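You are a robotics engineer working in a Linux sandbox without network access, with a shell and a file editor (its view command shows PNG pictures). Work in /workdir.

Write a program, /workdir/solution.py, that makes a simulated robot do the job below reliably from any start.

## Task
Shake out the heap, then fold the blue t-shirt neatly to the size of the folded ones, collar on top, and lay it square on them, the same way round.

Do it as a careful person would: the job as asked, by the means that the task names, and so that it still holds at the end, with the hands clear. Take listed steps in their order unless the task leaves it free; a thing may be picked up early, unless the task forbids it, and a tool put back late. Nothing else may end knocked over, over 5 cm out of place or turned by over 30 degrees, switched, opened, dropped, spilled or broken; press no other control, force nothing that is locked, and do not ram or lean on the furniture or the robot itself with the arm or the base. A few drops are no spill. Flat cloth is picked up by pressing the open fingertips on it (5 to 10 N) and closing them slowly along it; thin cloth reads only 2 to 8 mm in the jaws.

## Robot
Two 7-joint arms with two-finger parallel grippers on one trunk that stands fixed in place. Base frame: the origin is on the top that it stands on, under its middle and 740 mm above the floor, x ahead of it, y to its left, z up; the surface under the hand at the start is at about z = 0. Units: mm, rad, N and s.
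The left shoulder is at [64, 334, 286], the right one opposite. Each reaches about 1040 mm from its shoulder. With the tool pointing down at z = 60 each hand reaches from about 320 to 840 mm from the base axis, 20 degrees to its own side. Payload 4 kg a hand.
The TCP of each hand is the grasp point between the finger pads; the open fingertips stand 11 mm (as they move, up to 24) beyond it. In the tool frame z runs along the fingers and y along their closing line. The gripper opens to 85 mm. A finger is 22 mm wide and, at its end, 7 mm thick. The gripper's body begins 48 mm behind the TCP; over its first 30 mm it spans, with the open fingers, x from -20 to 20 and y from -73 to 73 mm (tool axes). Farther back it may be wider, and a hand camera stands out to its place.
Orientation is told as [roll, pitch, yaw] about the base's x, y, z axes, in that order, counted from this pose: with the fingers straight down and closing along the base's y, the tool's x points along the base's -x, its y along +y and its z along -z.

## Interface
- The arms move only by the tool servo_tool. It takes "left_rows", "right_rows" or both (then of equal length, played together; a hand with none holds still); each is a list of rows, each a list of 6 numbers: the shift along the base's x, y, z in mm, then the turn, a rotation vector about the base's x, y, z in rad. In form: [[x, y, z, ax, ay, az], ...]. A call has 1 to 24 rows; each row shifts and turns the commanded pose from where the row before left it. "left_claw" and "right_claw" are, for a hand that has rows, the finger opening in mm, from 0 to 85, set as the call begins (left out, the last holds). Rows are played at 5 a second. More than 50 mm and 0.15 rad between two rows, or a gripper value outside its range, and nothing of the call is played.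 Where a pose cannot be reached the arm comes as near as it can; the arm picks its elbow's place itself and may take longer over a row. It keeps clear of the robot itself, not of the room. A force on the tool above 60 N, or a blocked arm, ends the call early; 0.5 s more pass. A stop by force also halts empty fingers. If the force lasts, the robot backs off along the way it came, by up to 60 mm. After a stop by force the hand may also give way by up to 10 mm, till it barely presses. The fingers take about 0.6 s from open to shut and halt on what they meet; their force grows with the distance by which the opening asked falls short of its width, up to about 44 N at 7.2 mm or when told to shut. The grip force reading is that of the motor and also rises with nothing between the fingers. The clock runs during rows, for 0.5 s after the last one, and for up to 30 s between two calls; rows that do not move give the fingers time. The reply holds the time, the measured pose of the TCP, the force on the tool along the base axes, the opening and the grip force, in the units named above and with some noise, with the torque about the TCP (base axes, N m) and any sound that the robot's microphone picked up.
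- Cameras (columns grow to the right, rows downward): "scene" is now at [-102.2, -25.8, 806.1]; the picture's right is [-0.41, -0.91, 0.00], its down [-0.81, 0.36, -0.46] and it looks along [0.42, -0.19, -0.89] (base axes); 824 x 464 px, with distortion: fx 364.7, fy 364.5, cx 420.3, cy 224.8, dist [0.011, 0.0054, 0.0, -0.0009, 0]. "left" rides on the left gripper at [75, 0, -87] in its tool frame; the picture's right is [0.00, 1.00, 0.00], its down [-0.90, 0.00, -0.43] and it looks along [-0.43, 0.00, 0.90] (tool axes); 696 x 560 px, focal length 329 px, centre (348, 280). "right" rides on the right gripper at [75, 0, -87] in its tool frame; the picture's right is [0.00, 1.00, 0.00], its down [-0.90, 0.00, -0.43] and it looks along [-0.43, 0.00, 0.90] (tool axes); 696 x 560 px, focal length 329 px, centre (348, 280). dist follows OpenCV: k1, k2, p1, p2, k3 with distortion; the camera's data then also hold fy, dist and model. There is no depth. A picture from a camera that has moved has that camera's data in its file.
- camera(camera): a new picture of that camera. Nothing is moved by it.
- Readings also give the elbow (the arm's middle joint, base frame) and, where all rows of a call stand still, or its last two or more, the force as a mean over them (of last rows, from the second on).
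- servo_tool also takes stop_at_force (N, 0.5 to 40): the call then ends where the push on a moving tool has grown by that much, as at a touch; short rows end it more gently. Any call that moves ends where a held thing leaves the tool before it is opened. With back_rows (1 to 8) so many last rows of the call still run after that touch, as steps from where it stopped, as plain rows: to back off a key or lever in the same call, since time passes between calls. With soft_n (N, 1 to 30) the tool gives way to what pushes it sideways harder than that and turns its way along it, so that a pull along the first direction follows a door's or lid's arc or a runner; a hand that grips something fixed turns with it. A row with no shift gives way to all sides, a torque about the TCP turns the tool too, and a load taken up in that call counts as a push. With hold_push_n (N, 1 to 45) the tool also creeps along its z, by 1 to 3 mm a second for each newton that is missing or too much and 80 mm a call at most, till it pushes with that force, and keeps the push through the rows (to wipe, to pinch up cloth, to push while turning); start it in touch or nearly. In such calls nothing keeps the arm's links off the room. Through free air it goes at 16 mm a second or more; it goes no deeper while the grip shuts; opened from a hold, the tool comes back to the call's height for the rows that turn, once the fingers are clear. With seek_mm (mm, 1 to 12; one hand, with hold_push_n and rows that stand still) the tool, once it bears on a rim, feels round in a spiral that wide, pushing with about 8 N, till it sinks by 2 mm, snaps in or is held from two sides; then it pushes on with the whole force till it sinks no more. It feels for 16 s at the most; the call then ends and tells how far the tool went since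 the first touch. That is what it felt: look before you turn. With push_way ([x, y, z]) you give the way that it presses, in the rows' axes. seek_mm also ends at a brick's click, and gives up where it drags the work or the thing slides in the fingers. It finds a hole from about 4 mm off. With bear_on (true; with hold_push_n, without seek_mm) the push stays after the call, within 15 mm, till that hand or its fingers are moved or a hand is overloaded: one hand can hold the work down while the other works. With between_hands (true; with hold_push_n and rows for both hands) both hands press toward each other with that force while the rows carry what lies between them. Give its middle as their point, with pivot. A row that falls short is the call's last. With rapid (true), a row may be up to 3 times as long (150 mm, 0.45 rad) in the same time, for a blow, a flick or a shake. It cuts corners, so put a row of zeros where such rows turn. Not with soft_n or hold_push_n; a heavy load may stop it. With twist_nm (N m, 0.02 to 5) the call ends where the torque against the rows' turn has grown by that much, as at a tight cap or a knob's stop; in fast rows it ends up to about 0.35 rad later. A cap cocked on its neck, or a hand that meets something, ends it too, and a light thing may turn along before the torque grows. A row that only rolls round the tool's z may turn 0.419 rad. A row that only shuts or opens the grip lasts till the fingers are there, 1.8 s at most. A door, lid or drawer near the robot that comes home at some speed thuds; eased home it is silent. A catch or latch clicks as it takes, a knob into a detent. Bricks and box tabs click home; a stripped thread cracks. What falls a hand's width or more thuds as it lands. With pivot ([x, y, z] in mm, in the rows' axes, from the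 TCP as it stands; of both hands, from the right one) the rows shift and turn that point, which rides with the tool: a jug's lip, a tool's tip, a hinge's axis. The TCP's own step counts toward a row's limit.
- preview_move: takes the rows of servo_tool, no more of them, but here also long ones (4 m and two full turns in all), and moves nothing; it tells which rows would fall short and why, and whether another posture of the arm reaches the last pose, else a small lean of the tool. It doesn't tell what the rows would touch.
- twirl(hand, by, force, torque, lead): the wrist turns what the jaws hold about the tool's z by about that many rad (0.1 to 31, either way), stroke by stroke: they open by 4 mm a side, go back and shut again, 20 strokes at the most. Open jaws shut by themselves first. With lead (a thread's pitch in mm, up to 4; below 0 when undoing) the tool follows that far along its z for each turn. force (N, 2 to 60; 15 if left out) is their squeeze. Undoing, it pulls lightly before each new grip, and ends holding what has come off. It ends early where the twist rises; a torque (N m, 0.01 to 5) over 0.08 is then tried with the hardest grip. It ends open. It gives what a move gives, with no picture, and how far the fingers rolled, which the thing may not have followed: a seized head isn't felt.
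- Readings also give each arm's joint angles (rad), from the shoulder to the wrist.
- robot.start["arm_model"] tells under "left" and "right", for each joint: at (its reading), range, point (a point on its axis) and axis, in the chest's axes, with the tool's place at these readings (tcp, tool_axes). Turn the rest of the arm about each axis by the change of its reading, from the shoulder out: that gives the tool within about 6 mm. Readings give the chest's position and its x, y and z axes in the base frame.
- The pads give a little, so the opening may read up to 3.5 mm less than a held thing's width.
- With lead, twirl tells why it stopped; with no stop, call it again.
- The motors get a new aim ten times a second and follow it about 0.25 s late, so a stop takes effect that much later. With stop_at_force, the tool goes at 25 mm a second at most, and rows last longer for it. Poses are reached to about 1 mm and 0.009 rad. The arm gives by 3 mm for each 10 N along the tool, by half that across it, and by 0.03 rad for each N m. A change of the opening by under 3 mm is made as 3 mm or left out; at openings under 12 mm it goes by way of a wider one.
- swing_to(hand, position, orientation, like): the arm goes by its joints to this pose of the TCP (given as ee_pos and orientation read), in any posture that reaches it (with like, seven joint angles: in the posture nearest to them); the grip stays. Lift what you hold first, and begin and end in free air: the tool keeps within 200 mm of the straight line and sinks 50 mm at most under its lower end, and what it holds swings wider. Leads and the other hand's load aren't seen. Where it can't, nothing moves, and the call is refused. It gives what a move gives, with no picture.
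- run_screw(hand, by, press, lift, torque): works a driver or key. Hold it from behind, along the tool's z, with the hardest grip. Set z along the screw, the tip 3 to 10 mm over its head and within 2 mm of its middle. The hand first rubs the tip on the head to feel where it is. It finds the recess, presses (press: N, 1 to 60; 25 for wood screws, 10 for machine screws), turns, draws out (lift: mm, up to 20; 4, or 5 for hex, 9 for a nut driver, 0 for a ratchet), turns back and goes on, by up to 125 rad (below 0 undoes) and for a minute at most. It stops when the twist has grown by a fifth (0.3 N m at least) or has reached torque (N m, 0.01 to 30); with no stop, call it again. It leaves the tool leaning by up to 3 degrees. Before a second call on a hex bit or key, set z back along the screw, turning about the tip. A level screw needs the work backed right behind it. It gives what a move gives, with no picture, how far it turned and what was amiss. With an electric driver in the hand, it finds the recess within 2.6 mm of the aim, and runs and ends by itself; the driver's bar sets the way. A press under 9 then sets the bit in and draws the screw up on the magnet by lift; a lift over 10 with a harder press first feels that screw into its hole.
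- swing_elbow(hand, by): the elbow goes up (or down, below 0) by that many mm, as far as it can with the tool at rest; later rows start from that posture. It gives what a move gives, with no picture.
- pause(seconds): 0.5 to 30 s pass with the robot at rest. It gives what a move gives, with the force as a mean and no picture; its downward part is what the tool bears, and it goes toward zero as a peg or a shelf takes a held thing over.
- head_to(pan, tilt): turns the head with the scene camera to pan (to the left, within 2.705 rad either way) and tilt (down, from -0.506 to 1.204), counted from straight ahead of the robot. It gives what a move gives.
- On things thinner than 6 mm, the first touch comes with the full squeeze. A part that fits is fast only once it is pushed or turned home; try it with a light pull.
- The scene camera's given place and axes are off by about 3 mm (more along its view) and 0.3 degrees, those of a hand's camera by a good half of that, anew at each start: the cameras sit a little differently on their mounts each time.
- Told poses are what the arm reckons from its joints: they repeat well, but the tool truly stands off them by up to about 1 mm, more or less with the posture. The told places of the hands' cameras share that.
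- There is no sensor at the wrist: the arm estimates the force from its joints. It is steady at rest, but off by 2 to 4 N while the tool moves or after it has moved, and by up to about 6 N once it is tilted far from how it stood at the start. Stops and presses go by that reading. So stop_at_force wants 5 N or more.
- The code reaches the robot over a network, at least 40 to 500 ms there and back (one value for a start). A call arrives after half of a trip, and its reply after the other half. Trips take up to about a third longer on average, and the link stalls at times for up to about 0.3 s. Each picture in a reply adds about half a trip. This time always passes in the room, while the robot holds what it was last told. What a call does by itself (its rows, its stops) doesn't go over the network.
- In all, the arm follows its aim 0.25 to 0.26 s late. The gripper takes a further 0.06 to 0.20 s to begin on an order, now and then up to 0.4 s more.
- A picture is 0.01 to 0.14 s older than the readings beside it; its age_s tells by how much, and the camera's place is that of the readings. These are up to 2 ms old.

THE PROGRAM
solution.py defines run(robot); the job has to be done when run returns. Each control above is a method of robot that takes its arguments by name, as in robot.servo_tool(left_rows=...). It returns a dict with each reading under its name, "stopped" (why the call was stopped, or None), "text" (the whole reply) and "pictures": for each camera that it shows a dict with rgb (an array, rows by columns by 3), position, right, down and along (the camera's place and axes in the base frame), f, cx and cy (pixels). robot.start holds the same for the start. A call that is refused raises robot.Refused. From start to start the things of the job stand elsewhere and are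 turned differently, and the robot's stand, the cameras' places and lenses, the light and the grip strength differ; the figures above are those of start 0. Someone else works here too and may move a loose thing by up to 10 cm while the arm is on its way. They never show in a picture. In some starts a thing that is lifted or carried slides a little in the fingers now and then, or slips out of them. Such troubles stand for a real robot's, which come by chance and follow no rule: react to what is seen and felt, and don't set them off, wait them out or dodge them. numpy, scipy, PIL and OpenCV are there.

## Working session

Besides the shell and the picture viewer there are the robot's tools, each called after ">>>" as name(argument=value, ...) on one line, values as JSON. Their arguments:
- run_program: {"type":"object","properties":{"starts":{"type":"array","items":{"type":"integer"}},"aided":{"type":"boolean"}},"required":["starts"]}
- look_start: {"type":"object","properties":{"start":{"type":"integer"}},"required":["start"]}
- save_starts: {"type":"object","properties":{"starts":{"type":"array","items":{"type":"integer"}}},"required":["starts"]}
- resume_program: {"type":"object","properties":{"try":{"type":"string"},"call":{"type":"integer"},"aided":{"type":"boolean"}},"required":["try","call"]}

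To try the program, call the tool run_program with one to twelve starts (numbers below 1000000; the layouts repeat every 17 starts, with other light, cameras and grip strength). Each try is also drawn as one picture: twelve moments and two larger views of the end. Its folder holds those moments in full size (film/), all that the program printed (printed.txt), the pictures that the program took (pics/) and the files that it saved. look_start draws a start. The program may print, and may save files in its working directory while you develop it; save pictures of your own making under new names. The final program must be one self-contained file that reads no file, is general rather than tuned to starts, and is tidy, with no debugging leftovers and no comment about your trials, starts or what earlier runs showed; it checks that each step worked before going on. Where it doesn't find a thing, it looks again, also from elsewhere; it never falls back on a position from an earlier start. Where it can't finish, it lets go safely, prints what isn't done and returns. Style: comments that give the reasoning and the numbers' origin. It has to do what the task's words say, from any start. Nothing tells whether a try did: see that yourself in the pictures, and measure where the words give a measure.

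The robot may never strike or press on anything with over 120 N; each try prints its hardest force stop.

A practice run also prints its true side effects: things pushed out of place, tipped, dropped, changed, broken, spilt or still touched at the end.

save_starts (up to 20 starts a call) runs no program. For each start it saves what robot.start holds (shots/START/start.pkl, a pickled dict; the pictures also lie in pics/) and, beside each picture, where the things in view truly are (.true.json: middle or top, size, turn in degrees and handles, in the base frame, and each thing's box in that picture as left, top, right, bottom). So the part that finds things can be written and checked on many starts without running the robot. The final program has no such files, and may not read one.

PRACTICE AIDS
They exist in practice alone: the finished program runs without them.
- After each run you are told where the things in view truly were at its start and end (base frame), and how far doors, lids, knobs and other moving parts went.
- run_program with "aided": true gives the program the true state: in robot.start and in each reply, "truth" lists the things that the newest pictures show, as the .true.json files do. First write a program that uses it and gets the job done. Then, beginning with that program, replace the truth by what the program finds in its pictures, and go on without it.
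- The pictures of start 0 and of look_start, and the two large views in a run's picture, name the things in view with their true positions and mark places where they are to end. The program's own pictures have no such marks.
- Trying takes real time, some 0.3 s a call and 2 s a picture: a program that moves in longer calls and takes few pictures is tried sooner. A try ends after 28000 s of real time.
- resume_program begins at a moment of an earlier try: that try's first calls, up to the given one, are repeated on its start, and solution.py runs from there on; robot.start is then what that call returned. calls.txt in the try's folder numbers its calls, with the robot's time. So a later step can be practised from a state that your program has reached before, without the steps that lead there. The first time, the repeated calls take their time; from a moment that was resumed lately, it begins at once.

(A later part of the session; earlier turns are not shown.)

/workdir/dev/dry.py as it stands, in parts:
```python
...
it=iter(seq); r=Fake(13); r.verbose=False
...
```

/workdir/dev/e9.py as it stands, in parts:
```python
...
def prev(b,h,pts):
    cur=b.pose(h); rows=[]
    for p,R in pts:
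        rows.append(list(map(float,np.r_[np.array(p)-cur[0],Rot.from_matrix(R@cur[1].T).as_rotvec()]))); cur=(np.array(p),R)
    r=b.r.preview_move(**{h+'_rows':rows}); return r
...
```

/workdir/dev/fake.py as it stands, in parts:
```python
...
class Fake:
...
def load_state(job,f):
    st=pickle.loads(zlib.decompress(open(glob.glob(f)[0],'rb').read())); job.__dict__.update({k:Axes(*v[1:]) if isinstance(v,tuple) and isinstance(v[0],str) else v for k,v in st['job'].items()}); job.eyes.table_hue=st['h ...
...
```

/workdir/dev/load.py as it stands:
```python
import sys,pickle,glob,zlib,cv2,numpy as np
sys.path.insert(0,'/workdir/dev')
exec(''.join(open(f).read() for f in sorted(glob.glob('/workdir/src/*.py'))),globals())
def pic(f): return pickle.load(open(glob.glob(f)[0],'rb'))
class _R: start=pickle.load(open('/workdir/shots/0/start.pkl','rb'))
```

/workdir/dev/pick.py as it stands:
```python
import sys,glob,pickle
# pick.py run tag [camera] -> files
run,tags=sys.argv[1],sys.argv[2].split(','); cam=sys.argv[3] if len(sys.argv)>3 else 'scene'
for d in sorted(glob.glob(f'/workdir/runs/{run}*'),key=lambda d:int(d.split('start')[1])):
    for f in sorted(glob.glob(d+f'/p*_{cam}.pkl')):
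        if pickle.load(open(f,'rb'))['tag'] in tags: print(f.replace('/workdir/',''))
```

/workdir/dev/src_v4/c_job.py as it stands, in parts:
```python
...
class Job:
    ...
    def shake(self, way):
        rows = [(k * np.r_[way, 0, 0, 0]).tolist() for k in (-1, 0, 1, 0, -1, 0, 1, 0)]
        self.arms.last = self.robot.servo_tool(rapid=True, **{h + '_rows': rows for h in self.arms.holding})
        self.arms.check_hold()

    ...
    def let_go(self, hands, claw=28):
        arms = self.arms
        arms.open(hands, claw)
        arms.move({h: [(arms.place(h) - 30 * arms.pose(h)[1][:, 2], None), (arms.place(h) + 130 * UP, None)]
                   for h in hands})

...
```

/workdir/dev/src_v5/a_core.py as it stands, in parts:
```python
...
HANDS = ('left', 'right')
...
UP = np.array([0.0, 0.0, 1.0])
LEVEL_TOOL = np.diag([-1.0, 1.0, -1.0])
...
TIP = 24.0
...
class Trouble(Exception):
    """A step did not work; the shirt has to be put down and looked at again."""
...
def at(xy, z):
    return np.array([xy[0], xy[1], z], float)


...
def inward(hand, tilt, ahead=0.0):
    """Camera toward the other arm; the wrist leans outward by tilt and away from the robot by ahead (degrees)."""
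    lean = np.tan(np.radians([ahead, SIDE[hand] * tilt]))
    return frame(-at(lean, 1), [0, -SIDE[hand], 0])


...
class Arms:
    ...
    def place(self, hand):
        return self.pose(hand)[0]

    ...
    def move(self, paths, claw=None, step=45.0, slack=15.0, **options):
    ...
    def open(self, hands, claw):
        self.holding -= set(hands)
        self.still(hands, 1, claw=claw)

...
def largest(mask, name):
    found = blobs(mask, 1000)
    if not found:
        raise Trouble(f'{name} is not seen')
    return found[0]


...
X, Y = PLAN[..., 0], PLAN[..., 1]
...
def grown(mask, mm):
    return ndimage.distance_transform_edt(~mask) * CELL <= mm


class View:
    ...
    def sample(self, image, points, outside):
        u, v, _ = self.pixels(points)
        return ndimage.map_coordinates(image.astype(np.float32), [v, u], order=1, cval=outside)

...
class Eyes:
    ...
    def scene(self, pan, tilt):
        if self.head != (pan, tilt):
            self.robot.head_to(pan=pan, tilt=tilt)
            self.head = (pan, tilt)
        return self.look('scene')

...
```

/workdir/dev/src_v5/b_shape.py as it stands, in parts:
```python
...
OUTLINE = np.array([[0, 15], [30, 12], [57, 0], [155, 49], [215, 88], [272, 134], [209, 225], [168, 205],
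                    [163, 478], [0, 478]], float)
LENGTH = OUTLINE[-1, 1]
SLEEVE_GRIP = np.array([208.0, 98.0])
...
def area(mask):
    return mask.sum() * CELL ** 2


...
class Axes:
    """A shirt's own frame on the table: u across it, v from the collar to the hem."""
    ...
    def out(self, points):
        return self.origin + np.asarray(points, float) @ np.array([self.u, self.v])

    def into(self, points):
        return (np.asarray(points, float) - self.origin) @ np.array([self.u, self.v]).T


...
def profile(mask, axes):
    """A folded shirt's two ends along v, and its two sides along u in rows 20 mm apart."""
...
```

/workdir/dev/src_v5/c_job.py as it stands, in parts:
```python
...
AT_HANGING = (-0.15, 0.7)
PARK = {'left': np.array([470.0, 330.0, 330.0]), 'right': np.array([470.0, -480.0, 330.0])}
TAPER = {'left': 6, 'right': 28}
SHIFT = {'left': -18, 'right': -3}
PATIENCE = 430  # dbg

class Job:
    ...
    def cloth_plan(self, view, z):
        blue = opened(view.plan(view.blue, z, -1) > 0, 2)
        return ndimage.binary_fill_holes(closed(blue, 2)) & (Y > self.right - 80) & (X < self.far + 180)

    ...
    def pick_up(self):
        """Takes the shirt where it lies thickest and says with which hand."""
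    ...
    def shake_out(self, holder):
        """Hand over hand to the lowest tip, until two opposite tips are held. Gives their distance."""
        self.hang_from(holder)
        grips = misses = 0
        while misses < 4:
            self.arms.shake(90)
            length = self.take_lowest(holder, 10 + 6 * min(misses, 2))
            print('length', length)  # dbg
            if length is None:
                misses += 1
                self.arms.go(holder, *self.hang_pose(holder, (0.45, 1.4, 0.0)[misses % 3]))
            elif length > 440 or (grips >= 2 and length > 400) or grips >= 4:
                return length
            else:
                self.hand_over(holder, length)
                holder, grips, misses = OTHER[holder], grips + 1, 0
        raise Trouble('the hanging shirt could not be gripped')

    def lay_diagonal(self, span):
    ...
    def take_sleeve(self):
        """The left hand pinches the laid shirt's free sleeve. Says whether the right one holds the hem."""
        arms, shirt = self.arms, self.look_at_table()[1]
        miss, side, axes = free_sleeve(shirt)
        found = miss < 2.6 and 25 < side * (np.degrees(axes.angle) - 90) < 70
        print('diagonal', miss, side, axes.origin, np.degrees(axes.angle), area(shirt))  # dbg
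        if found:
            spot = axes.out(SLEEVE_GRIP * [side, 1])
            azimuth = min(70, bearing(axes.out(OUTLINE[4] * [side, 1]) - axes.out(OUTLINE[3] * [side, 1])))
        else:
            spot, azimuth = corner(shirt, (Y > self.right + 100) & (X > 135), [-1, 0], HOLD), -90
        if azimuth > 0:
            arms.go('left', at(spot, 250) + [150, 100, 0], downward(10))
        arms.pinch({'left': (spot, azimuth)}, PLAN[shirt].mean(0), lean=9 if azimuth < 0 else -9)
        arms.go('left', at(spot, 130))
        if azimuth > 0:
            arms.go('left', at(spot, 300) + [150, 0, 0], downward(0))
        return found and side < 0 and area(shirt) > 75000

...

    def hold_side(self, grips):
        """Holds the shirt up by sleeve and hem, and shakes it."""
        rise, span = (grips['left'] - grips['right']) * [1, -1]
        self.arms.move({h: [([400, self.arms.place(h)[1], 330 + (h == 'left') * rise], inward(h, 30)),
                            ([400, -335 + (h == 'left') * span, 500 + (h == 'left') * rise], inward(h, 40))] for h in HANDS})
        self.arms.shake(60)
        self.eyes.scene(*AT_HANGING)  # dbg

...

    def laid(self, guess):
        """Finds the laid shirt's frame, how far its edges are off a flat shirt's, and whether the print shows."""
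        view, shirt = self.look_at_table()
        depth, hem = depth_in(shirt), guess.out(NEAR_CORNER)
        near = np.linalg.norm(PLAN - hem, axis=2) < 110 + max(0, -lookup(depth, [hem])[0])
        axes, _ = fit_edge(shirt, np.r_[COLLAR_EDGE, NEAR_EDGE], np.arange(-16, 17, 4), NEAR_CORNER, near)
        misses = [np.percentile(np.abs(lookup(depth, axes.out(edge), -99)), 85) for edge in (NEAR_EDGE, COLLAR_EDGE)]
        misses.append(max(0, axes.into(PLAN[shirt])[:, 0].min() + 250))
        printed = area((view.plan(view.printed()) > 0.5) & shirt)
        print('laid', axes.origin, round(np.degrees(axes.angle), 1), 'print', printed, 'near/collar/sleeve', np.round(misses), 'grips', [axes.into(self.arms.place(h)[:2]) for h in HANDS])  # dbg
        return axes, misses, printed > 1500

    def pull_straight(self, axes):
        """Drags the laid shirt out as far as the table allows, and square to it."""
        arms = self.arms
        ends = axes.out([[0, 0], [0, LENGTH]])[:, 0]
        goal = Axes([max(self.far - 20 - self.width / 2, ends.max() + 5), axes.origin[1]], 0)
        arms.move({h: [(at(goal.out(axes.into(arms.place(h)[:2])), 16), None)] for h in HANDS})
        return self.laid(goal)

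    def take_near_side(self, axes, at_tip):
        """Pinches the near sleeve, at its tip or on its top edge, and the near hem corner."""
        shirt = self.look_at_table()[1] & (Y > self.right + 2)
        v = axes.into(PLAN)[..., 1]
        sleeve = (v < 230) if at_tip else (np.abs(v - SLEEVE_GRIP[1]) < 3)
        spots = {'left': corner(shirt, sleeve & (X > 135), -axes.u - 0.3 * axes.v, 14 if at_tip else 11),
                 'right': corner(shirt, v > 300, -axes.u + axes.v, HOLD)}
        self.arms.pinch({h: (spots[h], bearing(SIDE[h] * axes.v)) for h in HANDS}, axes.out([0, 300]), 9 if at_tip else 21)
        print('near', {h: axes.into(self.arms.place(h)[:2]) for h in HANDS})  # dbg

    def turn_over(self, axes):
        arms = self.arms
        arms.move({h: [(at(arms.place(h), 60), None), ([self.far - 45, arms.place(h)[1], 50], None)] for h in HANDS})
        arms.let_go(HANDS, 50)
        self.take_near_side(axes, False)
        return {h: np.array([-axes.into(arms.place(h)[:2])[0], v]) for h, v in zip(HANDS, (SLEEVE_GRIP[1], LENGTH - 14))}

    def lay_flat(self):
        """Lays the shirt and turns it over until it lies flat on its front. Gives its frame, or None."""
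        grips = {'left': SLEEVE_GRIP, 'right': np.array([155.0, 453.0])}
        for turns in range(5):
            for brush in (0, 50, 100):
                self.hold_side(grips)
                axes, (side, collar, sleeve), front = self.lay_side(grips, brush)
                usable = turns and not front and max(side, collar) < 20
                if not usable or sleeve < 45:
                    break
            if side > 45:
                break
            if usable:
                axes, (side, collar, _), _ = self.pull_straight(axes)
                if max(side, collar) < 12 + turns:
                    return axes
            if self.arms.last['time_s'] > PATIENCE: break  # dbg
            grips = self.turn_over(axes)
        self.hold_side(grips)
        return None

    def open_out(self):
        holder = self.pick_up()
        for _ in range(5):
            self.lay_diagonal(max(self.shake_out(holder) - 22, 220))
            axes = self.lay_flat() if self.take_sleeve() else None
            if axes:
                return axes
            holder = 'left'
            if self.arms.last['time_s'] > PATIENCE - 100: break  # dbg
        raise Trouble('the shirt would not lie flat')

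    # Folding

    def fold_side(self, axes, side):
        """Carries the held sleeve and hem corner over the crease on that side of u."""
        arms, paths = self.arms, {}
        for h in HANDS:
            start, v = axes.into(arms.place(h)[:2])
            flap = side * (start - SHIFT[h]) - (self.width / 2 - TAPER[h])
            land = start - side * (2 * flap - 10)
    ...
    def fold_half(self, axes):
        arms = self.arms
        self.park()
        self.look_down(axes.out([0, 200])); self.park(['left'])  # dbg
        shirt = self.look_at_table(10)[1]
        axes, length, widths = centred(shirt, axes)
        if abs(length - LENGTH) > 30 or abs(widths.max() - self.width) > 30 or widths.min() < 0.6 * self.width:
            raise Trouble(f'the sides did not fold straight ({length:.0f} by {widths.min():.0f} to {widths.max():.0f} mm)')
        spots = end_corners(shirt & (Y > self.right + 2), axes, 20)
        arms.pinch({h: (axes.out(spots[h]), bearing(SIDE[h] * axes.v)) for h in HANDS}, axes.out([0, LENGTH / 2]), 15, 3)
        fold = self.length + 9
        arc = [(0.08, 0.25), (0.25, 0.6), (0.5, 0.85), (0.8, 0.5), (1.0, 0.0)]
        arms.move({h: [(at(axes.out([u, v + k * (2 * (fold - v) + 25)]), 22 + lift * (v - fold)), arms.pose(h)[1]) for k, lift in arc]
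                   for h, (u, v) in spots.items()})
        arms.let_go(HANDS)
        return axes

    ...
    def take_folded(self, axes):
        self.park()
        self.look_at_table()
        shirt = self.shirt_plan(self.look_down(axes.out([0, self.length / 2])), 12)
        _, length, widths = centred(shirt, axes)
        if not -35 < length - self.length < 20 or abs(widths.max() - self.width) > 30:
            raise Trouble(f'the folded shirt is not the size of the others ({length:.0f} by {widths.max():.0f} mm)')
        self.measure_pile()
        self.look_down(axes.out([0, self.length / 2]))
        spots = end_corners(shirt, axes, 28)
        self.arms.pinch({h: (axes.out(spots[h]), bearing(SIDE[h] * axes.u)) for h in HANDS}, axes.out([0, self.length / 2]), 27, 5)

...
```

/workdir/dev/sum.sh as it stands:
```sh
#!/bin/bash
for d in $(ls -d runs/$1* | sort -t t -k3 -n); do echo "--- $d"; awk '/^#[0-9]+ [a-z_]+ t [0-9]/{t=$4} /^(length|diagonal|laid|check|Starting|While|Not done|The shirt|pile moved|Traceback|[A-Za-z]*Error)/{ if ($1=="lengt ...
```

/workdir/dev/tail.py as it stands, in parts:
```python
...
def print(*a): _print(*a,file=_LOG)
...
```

View /tmp/a.png

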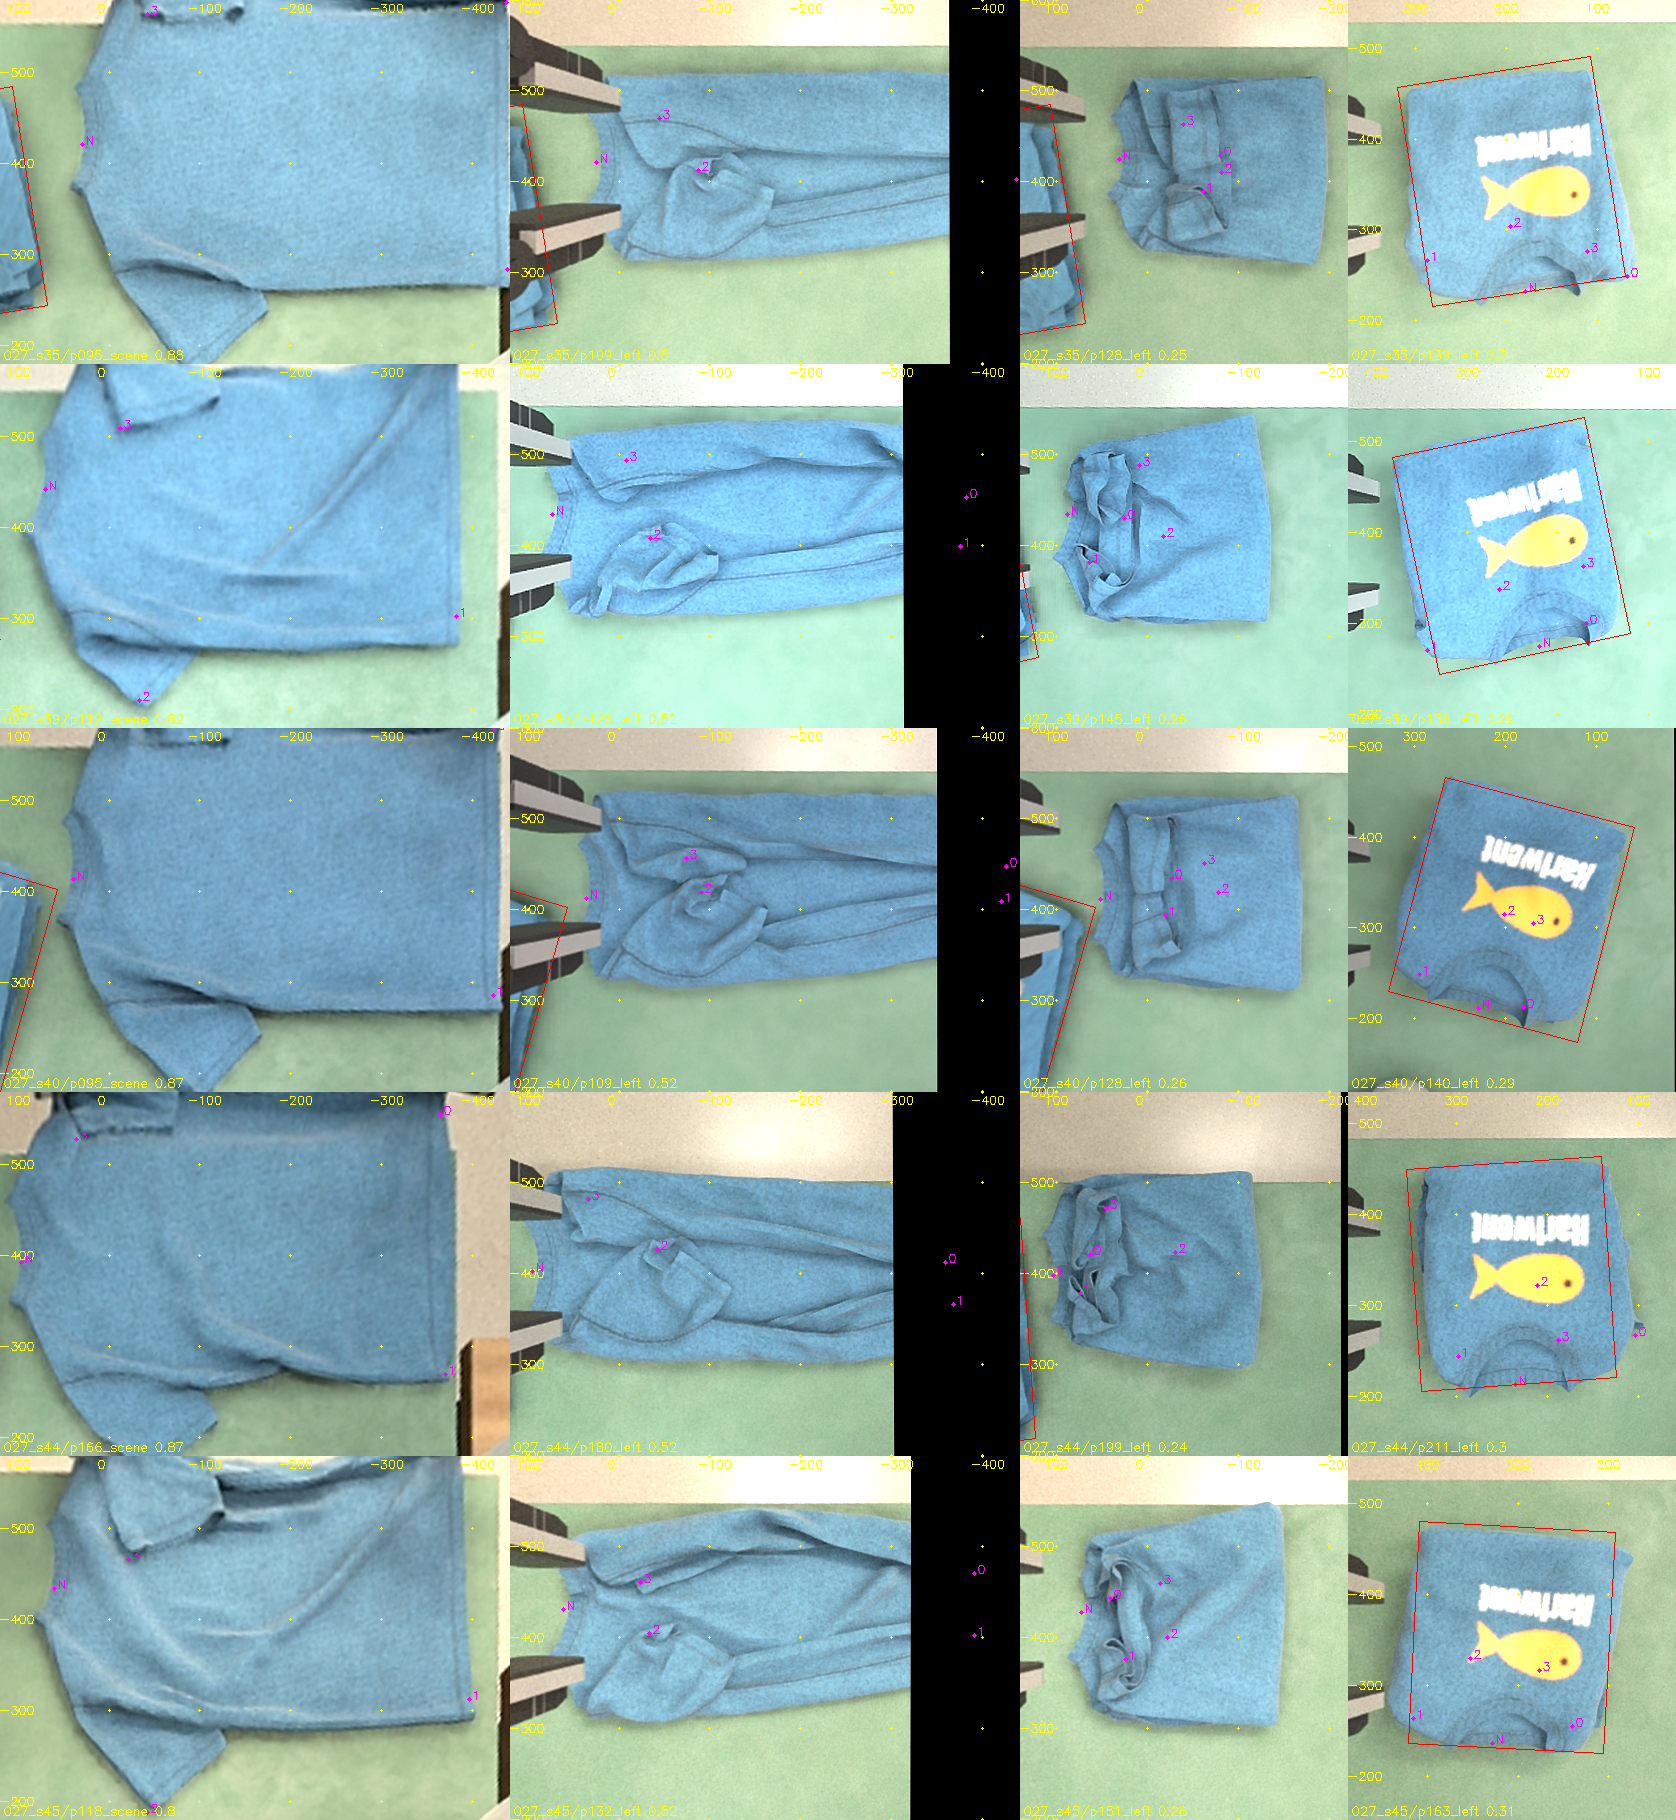

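```bash
cd /workdir; cat dev/fake.py; cat > dev/flare.py <<'E'
exec(open('dev/fake.py').read())
import sys,glob
for d in sorted(sum((glob.glob('runs/'+r+'*') for r in sys.argv[1:]),[])):
  for sf in sorted(glob.glob(d+'/s*_check_stack.st')):
    st=load_state(sf); n=int(sf.split('/s')[-1][:3])
    f=[f for f in sorted(glob.glob(d+'/p*_left.pkl')) if int(f.split('/p')[-1][:3])>n][0]
    p=pic(f); job=Job.__new__(Job); job.__dict__.update({k:(Axes(*v[1:]) if isinstance(v,tuple) and isinstance(v[0],str) else v) for k,v in st['job'].items()})
    view=View(p,st['hue']['left'])
    top=largest(job.cloth_plan(view,job.height+12)&grown(job.pile,120),'x')
    print(d,'width',job.width.round(),'len',job.length.round(),'h',job.height,'top_z',p['truth']['top_z'],'open',p['truth']['lies_open'])
    profile(top,job.goal)
    print('   corners',[job.goal.into(c[:2]).round().tolist()+[c[2]] for c in p['truth']['own_corners']+[p['truth']['neck']]])
    print('   truth',{k:v for k,v in p['truth'].items() if k not in('own_corners','neck','box','name')})
E
python3 dev/flare.py 025 027
```

```text
# kinematic stand-in for the robot: checks reach along the rows
exec(open('/workdir/dev/load.py').read())
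import kin
np.set_printoptions(precision=1,suppress=True,linewidth=200)
class Fake:
    Refused=RuntimeError
    def __init__(s,start=0):
        s.start=pickle.load(open(f'/workdir/shots/{start}/start.pkl','rb')); s.A={h:kin.Arm(s.start,h) for h in HANDS}
        s.q={h:np.array(s.start[h+'_joint angles']) for h in HANDS}; s.t=0; s.verbose=True
    def rep(s):
        r={'stopped':None,'time_s':s.t}
        for h in HANDS:
            t,R,_,_=s.A[h].fk(s.q[h]); r[h+'_ee_pos']=t; r[h+'_orientation']=Rotation.from_matrix(R@LEVEL_TOOL).as_euler('xyz'); r[h+'_opening']=3; r[h+'_mean force']=[0,0,0]
        return r
    def swivel(s,h):
        t,R,P,_=s.A[h].fk(s.q[h]); S,E,W=P[1],P[3],P[5]; n=unit(W-S); up=unit(UP-n*n[2])
        return np.degrees(np.arctan2((E-S)@np.cross(up,n),(E-S)@up))
    def gap(s):
        pts={}
        for h in HANDS:
            t,R,P,_=s.A[h].fk(s.q[h]); pts[h]=np.concatenate([np.linspace(P[0],P[1],5),np.linspace(P[1],P[3],10),np.linspace(P[3],P[5],10),np.linspace(P[5],t-70*R[:,2],8),[t+R@[75,0,-87]]])
        return np.linalg.norm(pts['left'][:,None]-pts['right'][None],axis=2).min()
    def servo_tool(s,**k):
        hs=[h for h in HANDS if h+'_rows' in k]; n=len(k[hs[0]+'_rows']); s.t+=0.2*n+0.8; assert n<=24
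        pose={h:s.A[h].fk(s.q[h])[:2] for h in hs}; worst={h:0 for h in hs}; lim={h:np.zeros(7) for h in hs}; gap=1e3
        for i in range(n):
            for h in hs:
                row=np.array(k[h+'_rows'][i]); f=3 if k.get('rapid') else 1
                assert np.linalg.norm(row[:3])<=50*f and np.linalg.norm(row[3:])<=0.15*f,row
                pose[h]=(pose[h][0]+row[:3],Rotation.from_rotvec(row[3:]).as_matrix()@pose[h][1])
                s.q[h],e=kin.ik(s.A[h],*pose[h],s.q[h]); worst[h]=max(worst[h],e); lim[h]=np.maximum(lim[h],np.abs(s.q[h])/s.A[h].rng[:,1])
            gap=min(gap,s.gap())
        for h in hs:
            bad=worst[h]>0.01 or lim[h].max()>0.985 or gap<100
            if s.verbose or bad: print('  ',h[0],n,pose[h][0].round(),'fingers',(pose[h][1][:,2]*100).round(),'q',s.q[h],'sw %.0f gap %.0f'%(s.swivel(h),gap),'LIMIT %s e %.2f'%(np.flatnonzero(lim[h]>0.985)+1,worst[h]) if bad else '')
        return s.rep()
    def swing_to(s,hand,position,orientation,like):
        R=Rotation.from_euler('xyz',orientation).as_matrix()@LEVEL_TOOL; rg=np.random.default_rng(0); out=[]
        for i in range(12):
            q,e=kin.ik(s.A[hand],np.array(position),R,np.array(like)+(i>0)*rg.normal(0,0.6,7))
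            if e<1e-3: out.append(q)
        s.q[hand]=min(out,key=lambda q:np.linalg.norm(q-like)); s.t+=3
        if s.verbose: print('   swing',hand[0],np.round(position),s.q[hand],'sw %.0f'%s.swivel(hand))
        return s.rep()
    def pause(s,seconds): return s.rep()
    def head_to(s,**k): return s.rep()
def load_state(job,f):
    st=pickle.loads(zlib.decompress(open(glob.glob(f)[0],'rb').read())); job.__dict__.update({k:Axes(*v[1:]) if isinstance(v,tuple) and isinstance(v[0],str) else v for k,v in st['job'].items()}); job.eyes.table_hue=st['hue']; job.eyes.shift=st.get('shift',{}); return st
def surveyed(d):
    s=int(d.split('start')[1]); job=Job(Fake(s)); job.robot.verbose=False
    seq=iter(sorted(glob.glob(d+'/p*.pkl'))); job.robot.camera=lambda camera:{'pictures':{camera:pic(next(seq))}}
    import io,contextlib
    job.measure_pile=lambda:None
    with contextlib.redirect_stdout(io.StringIO()): job.survey()
    del job.measure_pile
    return job
import functools,subprocess
surveyed=functools.lru_cache(None)(surveyed)
def picks(run,tags,cam='scene'): return subprocess.getoutput(f'python3 /workdir/dev/pick.py {run} {tags} {cam}').split()Traceback (most recent call last):
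  File "/workdir/dev/flare.py", line 5, in <module>
    st=load_state(sf); n=int(sf.split('/s')[-1][:3])
TypeError: load_state() missing 1 required positional argument: 'f'
```

```bash
cd /workdir; cat dev/load.py; cat > dev/flare.py <<'E'
exec(open('dev/fake.py').read())
import sys,glob
for d in sorted(sum((glob.glob('runs/'+r+'*') for r in sys.argv[1:]),[])):
  for sf in sorted(glob.glob(d+'/s*_check_stack.st')):
    job=Job(Fake()); st=load_state(job,sf); n=int(sf.split('/s')[-1][:3])
    f=[f for f in sorted(glob.glob(d+'/p*_left.pkl')) if int(f.split('/p')[-1][:3])>n][0]
    p=pic(f)
    view=View(p,st['hue']['left'])
    top=largest(job.cloth_plan(view,job.height+12)&grown(job.pile,120),'x')
    print(d,'width',job.width.round(),'len',job.length.round(),'h',job.height)
    profile(top,job.goal)
    if not p.get('truth'): continue
    print('   corners',[job.goal.into(c[:2]).round().tolist()+[c[2]] for c in p['truth']['own_corners']+[p['truth']['neck']]])
    print('   truth',{k:v for k,v in p['truth'].items() if k not in('own_corners','neck','box','name')})
E
python3 dev/flare.py 025 027; cat runs/027_start40/printed.txt | tail; ls runs/027_start40 | grep -v -E '^(p|s)[0-9]'
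```

```text
import sys,pickle,glob,zlib,cv2,numpy as np
sys.path.insert(0,'/workdir/dev')
exec(''.join(open(f).read() for f in sorted(glob.glob('/workdir/src/*.py'))),globals())
def pic(f): return pickle.load(open(glob.glob(f)[0],'rb'))
class _R: start=pickle.load(open('/workdir/shots/0/start.pkl','rb'))
runs/027_start35 width 214.0 len 243.0 h 34.0
outline v -6.0 247.0 
   near [-122. -122. -120. -120. -117. -116. -115. -114. -111. -109. -105.] 
   far  [113. 120. 126. 127. 118. 117. 114. 111. 108. 107. 104.]
   corners [[-109.0, 4.0, 27.0], [105.0, 54.0, 38.0], [9.0, 77.0, 55.0], [-71.0, 37.0, 56.0], [4.0, 4.0, 37.0]]
   truth {'centre': [349.0, 188.0, 54.0], 'corners': [[473.0, 110.0, 52.0], [452.0, 307.0, 56.0], [238.0, 280.0, 68.0], [247.0, 61.0, 35.0]], 'top_z': 84.0, 'lies_open': 0.3}
runs/027_start39 width 214.0 len 242.0 h 33.0
outline v 2.0 253.0 
   near [-102. -105. -107. -108. -108. -108. -109. -110. -107. -105. -105.] 
   far  [116. 122. 121. 119. 120. 122. 121. 120. 119. 119. 115.]
   corners [[-65.0, 28.0, 56.0], [112.0, 29.0, 45.0], [22.0, 81.0, 53.0], [-73.0, 89.0, 73.0], [-11.0, 11.0, 44.0]]
   truth {'centre': [388.0, 253.0, 56.0], 'corners': [[509.0, 169.0, 52.0], [473.0, 382.0, 52.0], [263.0, 337.0, 65.0], [287.0, 150.0, 65.0]], 'top_z': 82.0, 'lies_open': 0.29}
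runs/027_start40 width 213.0 len 242.0 h 34.0
outline v 5.0 252.0 
   near [-103. -108. -109. -108. -106. -105. -103. -102. -103.  -99. -101.] 
   far  [107. 110. 116. 120. 120. 117. 116. 115. 112. 110. 108.]
   corners [[-44.0, 24.0, 49.0], [75.0, 27.0, 51.0], [4.0, 116.0, 54.0], [-30.0, 115.0, 66.0], [3.0, 9.0, 43.0]]
   truth {'centre': [329.0, 194.0, 55.0], 'corners': [[460.0, 262.0, 53.0], [246.0, 316.0, 54.0], [199.0, 121.0, 49.0], [404.0, 72.0, 52.0]], 'top_z': 76.0, 'lies_open': 0.29}
runs/027_start44 width 214.0 len 242.0 h 36.0
outline v -10.0 249.0 
   near [-111. -121. -136. -129. -126. -125. -128. -121. -120. -117. -111.] 
   far  [ 91.  98.  99. 100. 101. 100. 100. 103. 104. 103.  96.]
   corners [[-130.0, 47.0, 3.0], [65.0, 35.0, 51.0], [-25.0, 108.0, 48.0], [-46.0, 47.0, 55.0], [5.0, 1.0, 43.0]]
   truth {'centre': [343.0, 224.0, 54.0], 'corners': [[449.0, 138.0, 48.0], [445.0, 333.0, 54.0], [219.0, 318.0, 48.0], [266.0, 84.0, 11.0]], 'top_z': 76.0, 'lies_open': 0.3}
runs/027_start45 width 214.0 len 241.0 h 34.0
outline v -1.0 244.0 
   near [ -94. -106. -106. -105. -107. -111. -113. -114. -114. -116. -123.] 
   far  [127. 135. 131. 129. 126. 122. 122. 121. 119. 113. 114.]
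   corners [[-73.0, 34.0, 44.0], [102.0, 28.0, 49.0], [45.0, 99.0, 60.0], [-32.0, 93.0, 61.0], [13.0, 9.0, 42.0]]
   truth {'centre': [357.0, 311.0, 54.0], 'corners': [[469.0, 407.0, 51.0], [259.0, 435.0, 56.0], [231.0, 236.0, 51.0], [447.0, 178.0, 44.0]], 'top_z': 79.0, 'lies_open': 0.31}
calls 141 t 280.2 real 2765
calls.txt
film
film.png
log.txt
pics
printed.txt
solution.py
```

```bash
cd /workdir; cat > dev/sag.py <<'E'
exec(open('dev/fake.py').read())
import sys,glob,re
for d in sorted(sum((glob.glob('runs/'+r+'*') for r in sys.argv[1:]),[]),key=lambda d:(d[:8],int(d.split('start')[1]))):
  print('--',d); log=open(d+'/log.txt').read().split('\n')
  for sf in sorted(glob.glob(d+'/s*_hold_side.st')):
    job=Job(Fake()); st=load_state(job,sf); n=int(sf.split('/s')[-1][:3])
    fs=[f for f in sorted(glob.glob(d+'/p*_scene.pkl')) if int(f.split('/p')[-1][:3])>n]
    if not fs: continue
    p=pic(fs[0])
    if p['tag']!='hold_side': continue
    view=View(p,st['hue']['scene'],st.get('shift',{}).get('scene',(0,0)))
    tips={h:np.array(p['hands'][h][0])+TIP*(Rotation.from_euler('xyz',p['hands'][h][1]).as_matrix()@LEVEL_TOOL)[:,2] for h in HANDS}
    cloth=view.cloth(); out=[]
    for k in (0.45,0.55,0.65,0.75):
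        dz=np.arange(-120,60,1.0); pts=tips['left']+k*(tips['right']-tips['left'])+dz[:,None]*UP
        on=view.sample(cloth,pts,0)>0.5
        out.append(-dz[np.argmin(on)] if on[0] else 999)
    i=[j for j,l in enumerate(log) if l.startswith('== hold_side @%d'%n)][0]
    nxt=[l for l in log[i:] if l.startswith('laid')][:1]; prev=[l for l in log[max(0,i-8):i] if l.startswith('near')]
    pd=''
    if prev:
        a=list(map(float,re.findall(r'-?\d+\.\d*',prev[0]))); pd='pinch v %.0f rise %.0f'%(a[3]-a[1],a[2]-a[0])
    print(n,'sag',out,'span %.0f'%(tips['left'][1]-tips['right'][1]),pd,'|',re.sub(r'array|near/collar/sleeve|print|\s+',' ',nxt[0])[18:] if nxt else '')
E
python3 dev/sag.py 027 | sed 's/np.float64//g; s/  */ /g'
```

```text
-- runs/027_start34
55 sag [(-9.0), (-13.0), (-19.0), (-24.0)] span 355 | 0.8 9784.0 [3. 9. 5.] grips [ ([173.6, 91.3]), ([115.7, 445.5])]
70 sag [(26.0), (31.0), (31.0), (19.0)] span 366 pinch v 361 rise 36 | 1.9 0.0 [ 5. 37. 18.] grips [ ([176.5, 101.7]), ([127.6, 465.6])]
85 sag [(8.0), (5.0), (2.0), (1.0)] span 364 pinch v 357 rise 45 | -5.9 5928.0 [ 6. 49. 4.] grips [ ([148. , 66.8]), ([138.7, 433.7])]
100 sag [(28.0), (35.0), (32.0), (25.0)] span 364 pinch v 356 rise 2 | -5.8 0.0 [ 4. 34. 56.] grips [ ([109.6, 86.3]), ([144.1, 449.4])]
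115 sag [(-6.0), (-5.0), (-5.0), (-7.0)] span 365 pinch v 361 rise 15 | -8.9 5752.0 [ 7. 36. 58.] grips [ ([106.1, 60. ]), ([148.4, 422.7])]
130 sag [(-1.0), (3.0), (8.0), (10.0)] span 364 pinch v 358 rise 18 | 41.6 0.0 [ 35. 209. 31.] grips [ ([ 38.7, 377.6]), ([-233.6, 602.1])]
187 sag [(-48.0), 999, 999, 999] span 350 | 41.6 0.0 [ 35. 209. 31.] grips [ ([ 38.7, 377.6]), ([-233.6, 602.1])]
-- runs/027_start35
55 sag [(16.0), (14.0), (11.0), (-4.0)] span 355 | 5.3 0.0 [ 2. 12. 3.] grips [ ([189.4, 106.8]), ([103. , 454.1])]
70 sag [(14.0), (12.0), (6.0), (5.0)] span 365 pinch v 349 rise 53 | -1.2 8760.0 [3. 6. 3.] grips [ ([189.6, 74.2]), ([143.5, 441. ])]
85 sag [(6.0), (3.0), (1.0), (1.0)] span 366 pinch v 352 rise 40 | -0.9 0.0 [ 2. 6. 17.] grips [ ([188.8, 77.8]), ([153.3, 445.2])]
-- runs/027_start36
55 sag [(-15.0), (-20.0), (-26.0), (-30.0)] span 355 | 2.4 9128.0 [ 2. 11. 9.] grips [ ([178. , 100.6]), ([111. , 451.7])]
70 sag [(28.0), (32.0), (28.0), (12.0)] span 364 pinch v 363 rise 35 | -9.8 0.0 [ 5. 13. 0.] grips [ ([136.9, 65.3]), ([164.9, 429.5])]
87 sag [(31.0), (23.0), (14.0), (6.0)] span 365 pinch v 362 rise 51 | -8.9 8312.0 [12. 23. 7.] grips [ ([142.1, 54.5]), ([147.5, 422.5])]
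102 sag [(25.0), (28.0), (17.0), (9.0)] span 365 pinch v 369 rise 40 | -8.7 0.0 [ 2. 15. 24.] grips [ ([146.5, 80.9]), ([161.6, 446.8])]
119 sag [(31.0), (31.0), (34.0), (15.0)] span 364 pinch v 361 rise 33 | -5.9 7552.0 [12. 11. 0.] grips [ ([126.2, 63.5]), ([132. , 429.1])]
134 sag [(29.0), (26.0), (17.0), (14.0)] span 364 pinch v 360 rise 36 | -0.5 7016.0 [11. 24. 71.] grips [ ([166.4, 91.8]), ([116.9, 445. ])]
164 sag [(-17.0), (-24.0), (-30.0), (-35.0)] span 353 | -0.5 7016.0 [11. 24. 71.] grips [ ([166.4, 91.8]), ([116.9, 445. ])]
179 sag [(31.0), (31.0), (25.0), (12.0)] span 364 pinch v 367 rise 23 | -8.8 0.0 [ 3. 20. 83.] grips [ ([105.1, 86.7]), ([138.3, 450.3])]
187 sag [(14.0), (16.0), (11.0), (3.0)] span 366 | -9.8 0.0 [ 4. 17. 82.] grips [ ([93.2, 78.8]), ([131.5, 442.9])]
195 sag [(5.0), (6.0), (8.0), (-1.0)] span 367 | -6.8 0.0 [ 7. 26. 81.] grips [ ([80.3, 89.8]), ([ 98.3, 457. ])]
210 sag [(12.0), (11.0), (5.0), (1.0)] span 367 pinch v 365 rise -19 | -12.0 4032.0 [ 4. 33. 54.] grips [ ([49.1, 81. ]), ([141.7, 436.1])]
218 sag [(15.0), (15.0), (9.0), (2.0)] span 367 | 
-- runs/027_start37
153 sag [(-20.0), (-20.0), 999, 999] span 349 | -16.3 0.0 [ 56. 247. 0.] grips [ ([ -0.3, 270.3]), ([ 47.2, 620.2])]
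161 sag [(-21.0), (-23.0), 999, 999] span 350 | 
-- runs/027_start38
55 sag [(-4.0), (-10.0), (-19.0), (-25.0)] span 356 | 3.4 10412.0 [11. 7. 0.] grips [ ([189.5, 90.7]), ([114.3, 442.2])]
70 sag [(13.0), (16.0), (14.0), (8.0)] span 366 pinch v 367 rise 32 | -8.2 0.0 [ 8. 20. 7.] grips [ ([139.6, 76.3]), ([160.1, 443.3])]
90 sag [(17.0), (24.0), (32.0), (27.0)] span 366 pinch v 356 rise 46 | -2.0 8092.0 [ 3. 10. 37.] grips [ ([162.5, 65.9]), ([129. , 433.4])]
105 sag [(51.0), (39.0), (30.0), (20.0)] span 365 pinch v 372 rise 10 | -4.9 0.0 [ 2. 35. 52.] grips [ ([150.4, 87.4]), ([170.6, 453.3])]
120 sag [(-9.0), (-3.0), (-5.0), (-2.0)] span 366 pinch v 364 rise -14 | -2.0 6896.0 [ 3. 50. 84.] grips [ ([129.1, 84.8]), ([153.5, 449.2])]
135 sag [(40.0), (50.0), (33.0), (18.0)] span 366 pinch v 367 rise -30 | 
-- runs/027_start39
55 sag [(-5.0), (-9.0), (-12.0), (-14.0)] span 354 | 19.7 9016.0 [ 3. 64. 29.] grips [ ([182.8, 194.4]), ([ 11.5, 508.3])]
70 sag [(51.0), (57.0), (39.0), (23.0)] span 365 pinch v 377 rise -6 | 2.9 0.0 [ 7. 17. 25.] grips [ ([153. , 91.1]), ([138.3, 456.4])]
87 sag [(13.0), (11.0), (6.0), (4.0)] span 365 pinch v 358 rise 57 | -5.2 8008.0 [ 7. 14. 0.] grips [ ([157.6, 62.8]), ([133.5, 431.5])]
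102 sag [(55.0), (46.0), (35.0), (25.0)] span 366 pinch v 362 rise 52 | -7.5 0.0 [ 5. 13. 24.] grips [ ([155. , 76.3]), ([151.8, 445.6])]
-- runs/027_start40
55 sag [(-15.0), (-18.0), (-22.0), (-27.0)] span 355 | -0.2 0.0 [ 4. 5. 26.] grips [ ([177.1, 105.4]), ([125.3, 460. ])]
70 sag [(55.0), (54.0), (44.0), (32.0)] span 366 pinch v 363 rise 29 | -0.5 7168.0 [ 5. 12. 34.] grips [ ([195.2, 76.4]), ([169.6, 442.9])]
85 sag [(-6.0), (-8.0), (-4.0), (-4.0)] span 365 pinch v 356 rise 35 | -2.1 0.0 [ 3. 4. 18.] grips [ ([170.9, 83.2]), ([150.4, 450.4])]
-- runs/027_start41
141 sag [(-7.0), (-13.0), (-19.0), (-28.0)] span 357 | 12.4 9460.0 [32. 52. 15.] grips [ ([185.6, 162.2]), ([ 55.7, 499.9])]
156 sag [(56.0), (61.0), (44.0), (24.0)] span 368 pinch v 366 rise 32 | 0.0 0.0 [ 6. 28. 23.] grips [ ([149.2, 107. ]), ([116.7, 473.7])]
170 sag [(12.0), (10.0), (9.0), (6.0)] span 366 pinch v 364 rise 70 | -3.4 4696.0 [ 6. 6. 20.] grips [ ([185. , 70.6]), ([136.9, 440.6])]
185 sag [(34.0), (40.0), (34.0), (32.0)] span 365 pinch v 364 rise 41 | 9.0 0.0 [12. 19. 9.] grips [ ([133.6, 63.9]), ([152. , 430.8])]
195 sag [(31.0), (37.0), (31.0), (30.0)] span 366 | 
-- runs/027_start42
69 sag [(-5.0), (-7.0), (-9.0), (-13.0)] span 356 | 0.7 0.0 [ 2. 34. 15.] grips [ ([181.5, 145.3]), ([ 62.8, 484.2])]
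84 sag [(25.0), (28.0), (25.0), (13.0)] span 366 pinch v 366 rise 42 | 4.4 8412.0 [ 2. 42. 38.] grips [ ([208.6, 96.5]), ([138.6, 458.7])]
99 sag [(12.0), (13.0), (6.0), (-0.0)] span 366 pinch v 367 rise 2 | -8.5 0.0 [ 4. 41. 39.] grips [ ([119.7, 82.8]), ([170.9, 444.8])]
114 sag [(48.0), (52.0), (45.0), (35.0)] span 365 pinch v 367 rise 8 | -14.6 6804.0 [10. 38. 66.] grips [ ([77.6, 54.3]), ([160.3, 410.6])]
129 sag [(-7.0), (-2.0), (1.0), (4.0)] span 366 pinch v 353 rise 7 | -5.7 0.0 [ 4. 27. 82.] grips [ ([107.5, 71.4]), ([136.4, 436.1])]
144 sag [(-5.0), (2.0), (-0.0), (1.0)] span 365 pinch v 365 rise -14 | 
-- runs/027_start43
55 sag [(-0.0), (-7.0), (-9.0), (-10.0)] span 356 | 0.5 9400.0 [2. 9. 0.] grips [ ([157.1, 109.4]), ([101.2, 462.3])]
70 sag [(19.0), (17.0), (15.0), (9.0)] span 365 pinch v 367 rise 55 | -7.2 0.0 [ 8. 19. 0.] grips [ ([164.4, 80.2]), ([156.7, 448.9])]
87 sag [(3.0), (1.0), (-0.0), (-2.0)] span 365 pinch v 367 rise 43 | -3.9 7120.0 [ 3. 18. 27.] grips [ ([159.2, 81.6]), ([143.5, 449.2])]
102 sag [(70.0), (64.0), (47.0), (33.0)] span 366 pinch v 367 rise -5 | -8.1 0.0 [13. 15. 31.] grips [ ([120.2, 59.5]), ([177.6, 420. ])]
119 sag [(25.0), (25.0), (18.0), (8.0)] span 365 pinch v 359 rise 40 | -3.1 5232.0 [ 3. 19. 14.] grips [ ([155.1, 74.2]), ([136.1, 442.5])]
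134 sag [(26.0), (33.0), (20.0), (16.0)] span 366 pinch v 365 rise 17 | 
-- runs/027_start44
136 sag [(5.0), (-3.0), (-9.0), (-17.0)] span 356 | 4.4 9668.0 [3. 4. 0.] grips [ ([192.2, 91.2]), ([112. , 442.9])]
156 sag [(-0.0), (-3.0), (-8.0), (-9.0)] span 369 pinch v 342 rise 45 | -6.8 0.0 [ 7. 15. 0.] grips [ ([149.6, 62.2]), ([147.5, 432.9])]
-- runs/027_start45
55 sag [(-9.0), (-11.0), (-12.0), (-14.0)] span 355 | 19.7 9564.0 [ 4. 47. 36.] grips [ ([186.1, 178.9]), ([ 15.2, 496.2])]
70 sag [(39.0), (33.0), (25.0), (21.0)] span 367 pinch v 372 rise 24 | 5.6 0.0 [ 6. 17. 47.] grips [ ([199.1, 107.5]), ([139.5, 469.2])]
78 sag [(44.0), (37.0), (28.0), (21.0)] span 366 | 4.5 0.0 [ 6. 30. 18.] grips [ ([173.2, 94.9]), ([119.6, 457.3])]
93 sag [(-7.0), (-7.0), (-4.0), (-3.0)] span 367 pinch v 363 rise 46 | -8.9 7540.0 [ 7. 15. 17.] grips [ ([133.5, 68.2]), ([145.6, 438.3])]
108 sag [(47.0), (44.0), (47.0), (39.0)] span 366 pinch v 363 rise 34 | -7.4 0.0 [ 5. 10. 9.] grips [ ([132.3, 69.5]), ([147.2, 436.8])]
```

```bash
cd /workdir; python3 - <<'E'
import re
s=open('src/c_job.py').read()
a=s.index("    def hold_side(self, grips):"); b=s.index("    def laid(self, guess):")
s=s[:a]+'''    def sag(self):
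        """How far the held edge hangs under the line between the hands."""
        view, (left, right) = self.eyes.scene(*AT_HANGING), map(self.arms.place, HANDS)
        cloth, plumb = view.cloth(), np.outer(np.arange(120), -UP)
        return np.median([np.argmax(view.sample(cloth, left + k * (right - left) + plumb, 0) > 0.5) for k in (0.5, 0.6, 0.7)])

    def hold_side(self, span):
        """Holds the shirt up by sleeve and hem, spreads the hands till it is taut and shakes it. Gives the span."""
        arms, rise = self.arms, {h: GRIP[h] - GRIP['right'] for h in HANDS}

        def spread():
            return {h: [([400, -335 + (h == 'left') * span, 500 + rise[h]], inward(h, 40))] for h in HANDS}
        arms.move({h: [([400, arms.place(h)[1], 330 + rise[h]], inward(h, 30))] + path for h, path in spread().items()})
        for _ in range(2):
            sag = self.sag()
            print('sag', sag, span)  # dbg
            if sag < 8:
                break
            span += min(6 + 8 * sag ** 2 / (3 * span), 22)
            arms.move(spread())
        arms.shake(60)
        print('sag', self.sag(), span, 'shaken')  # dbg
        return span

    def lay_side(self, span, brush=False):
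        collar = min(Y[self.pile].min() - 10, self.right + LENGTH + 45)
        foot = np.clip(self.far - 360, 165, 200)
        stations = [(150, -28), (160, 30), (300, 45), (300, -28)] * brush
        stations += [(90, -28), (105, 10), (foot, 40), (foot + 155, 190)]
        nearest, ahead = {'left': 90, 'right': 195}, {'left': 0.04, 'right': 0.075}
        places = {}
        for h in HANDS:
            drop = GRIP[h] + OUTLINE[:, 0].max()
            places[h] = np.array([(max(x, nearest[h]), collar - SLEEVE_GRIP[1], drop - down)
                                  for x, down in stations + [(foot + drop - 46, drop - 16)]])
        offset = ((places['left'] - places['right']) ** 2).sum(1)
        places['right'][:, 1] -= np.sqrt(span ** 2 + (GRIP['left'] - GRIP['right']) ** 2 - offset)
        self.arms.move({h: [(p, inward(h, 15 + p[2] / 20, ahead[h] * p[2] - 10)) for p in places[h]] for h in HANDS})
        return self.laid(Axes([foot + 230, collar - 15], 0))

'''+s[b:]
a=s.index("    def pull_straight(self, axes):"); b=s.index("    def take_near_side(")
s=s[:a]+'''    def pull_straight(self, axes):
        """Drags the laid shirt till it is taut across and square to the table."""
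        arms = self.arms
        ends = axes.out([[0, 0], [0, LENGTH]])[:, 0]
        goal = Axes([max(self.far - 20 - self.width / 2, ends.max()), axes.origin[1]], 0)
        spots = {h: axes.into(arms.place(h)[:2]) for h in HANDS}
        arms.move({h: [(at(goal.out([max(u, GRIP[h] - 10), v]), 16), None)] for h, (u, v) in spots.items()})
        return self.laid(goal)

'''+s[b:]
a=s.index("    def turn_over(self, axes):"); b=s.index("    # Folding")
s=s[:a]+'''    def turn_over(self, axes):
        """Lets go of the far side and takes the near one. Gives the span to hold it with."""
        arms = self.arms
        arms.move({h: [(arms.place(h) + [-25, 0, 55], None), ([self.far - 45, arms.place(h)[1], 55], None)] for h in HANDS})
        arms.let_go(HANDS, 50)
        self.take_near_side(axes, False)
        return (arms.place('right') - arms.place('left'))[:2] @ axes.v + 12

    def lay_flat(self):
        """Lays the shirt and turns it over until it lies flat on its front. Gives its frame, or None."""
        span = 355.0
        for turns in range(6):
            for brush in (False, True):
                span = self.hold_side(span)
                axes, (side, collar, sleeve), front = self.lay_side(span, brush)
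                usable = turns and not front and max(side, collar) < 20
                if not usable or sleeve < 45:
                    break
            if side > 45 or collar > 100:
                break
            if usable:
                axes, (side, collar, sleeve), _ = self.pull_straight(axes)
                if max(side, collar) < 11 + turns and sleeve < 45:
                    return axes
            if self.arms.last['time_s'] > PATIENCE: break  # dbg
            span = self.turn_over(axes)
        self.hold_side(span)
        return None

    def open_out(self):
        holder = self.pick_up()
        for _ in range(5):
            self.lay_diagonal(max(self.shake_out(holder) - 22, 220))
            axes = self.lay_flat() if self.take_sleeve() else None
            if axes:
                return axes
            holder = 'left'
            if self.arms.last['time_s'] > PATIENCE - 60: break  # dbg
        raise Trouble('the shirt would not lie flat')

'''+s[b:]
s=s.replace("TAPER = {'left': 6, 'right': 28}","GRIP = {'left': 197.0, 'right': 148.0}\nTAPER = {'left': 15, 'right': 44}")
s=s.replace("PATIENCE = 430","PATIENCE = 290")
s=s.replace("elif length > 440 or (grips >= 2","elif (grips >= 1 and length > 440) or (grips >= 2")
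s=s.replace("area(shirt) > 75000","area(shirt) > 68000")
s=s.replace("abs(widths.max() - self.width) > 30 or widths.min() < 0.6 * self.width","not -45 < widths.max() - self.width < 20 or widths.min() < 0.5 * self.width")
s=s.replace("abs(widths.max() - self.width) > 30:","not -45 < widths.max() - self.width < 20:")
open('src/c_job.py','w').write(s)
E
cat dev/dry.py
```

```text
exec(open('dev/fake.py').read())
A='runs/024_start13/p%03d_*.pkl'; B='runs/025_start13/p%03d_*.pkl'
seq=[A%k for k in (4,5,6,5,8,9,17,19,21,22,24,32,34,36,37,39,49,57,61,65,72,76,80,87)]+[B%k for k in (91,93,100,111,112,124,123)]+[A%5,A%8,B%123,B%137]
it=iter(seq); r=Fake(13); r.verbose=False
def cam(camera):
    f=glob.glob(next(it))[0]; assert camera in f,(f,camera); return {'pictures':{camera:pic(f)}}
r.camera=cam
run(r); print(r.t)
```

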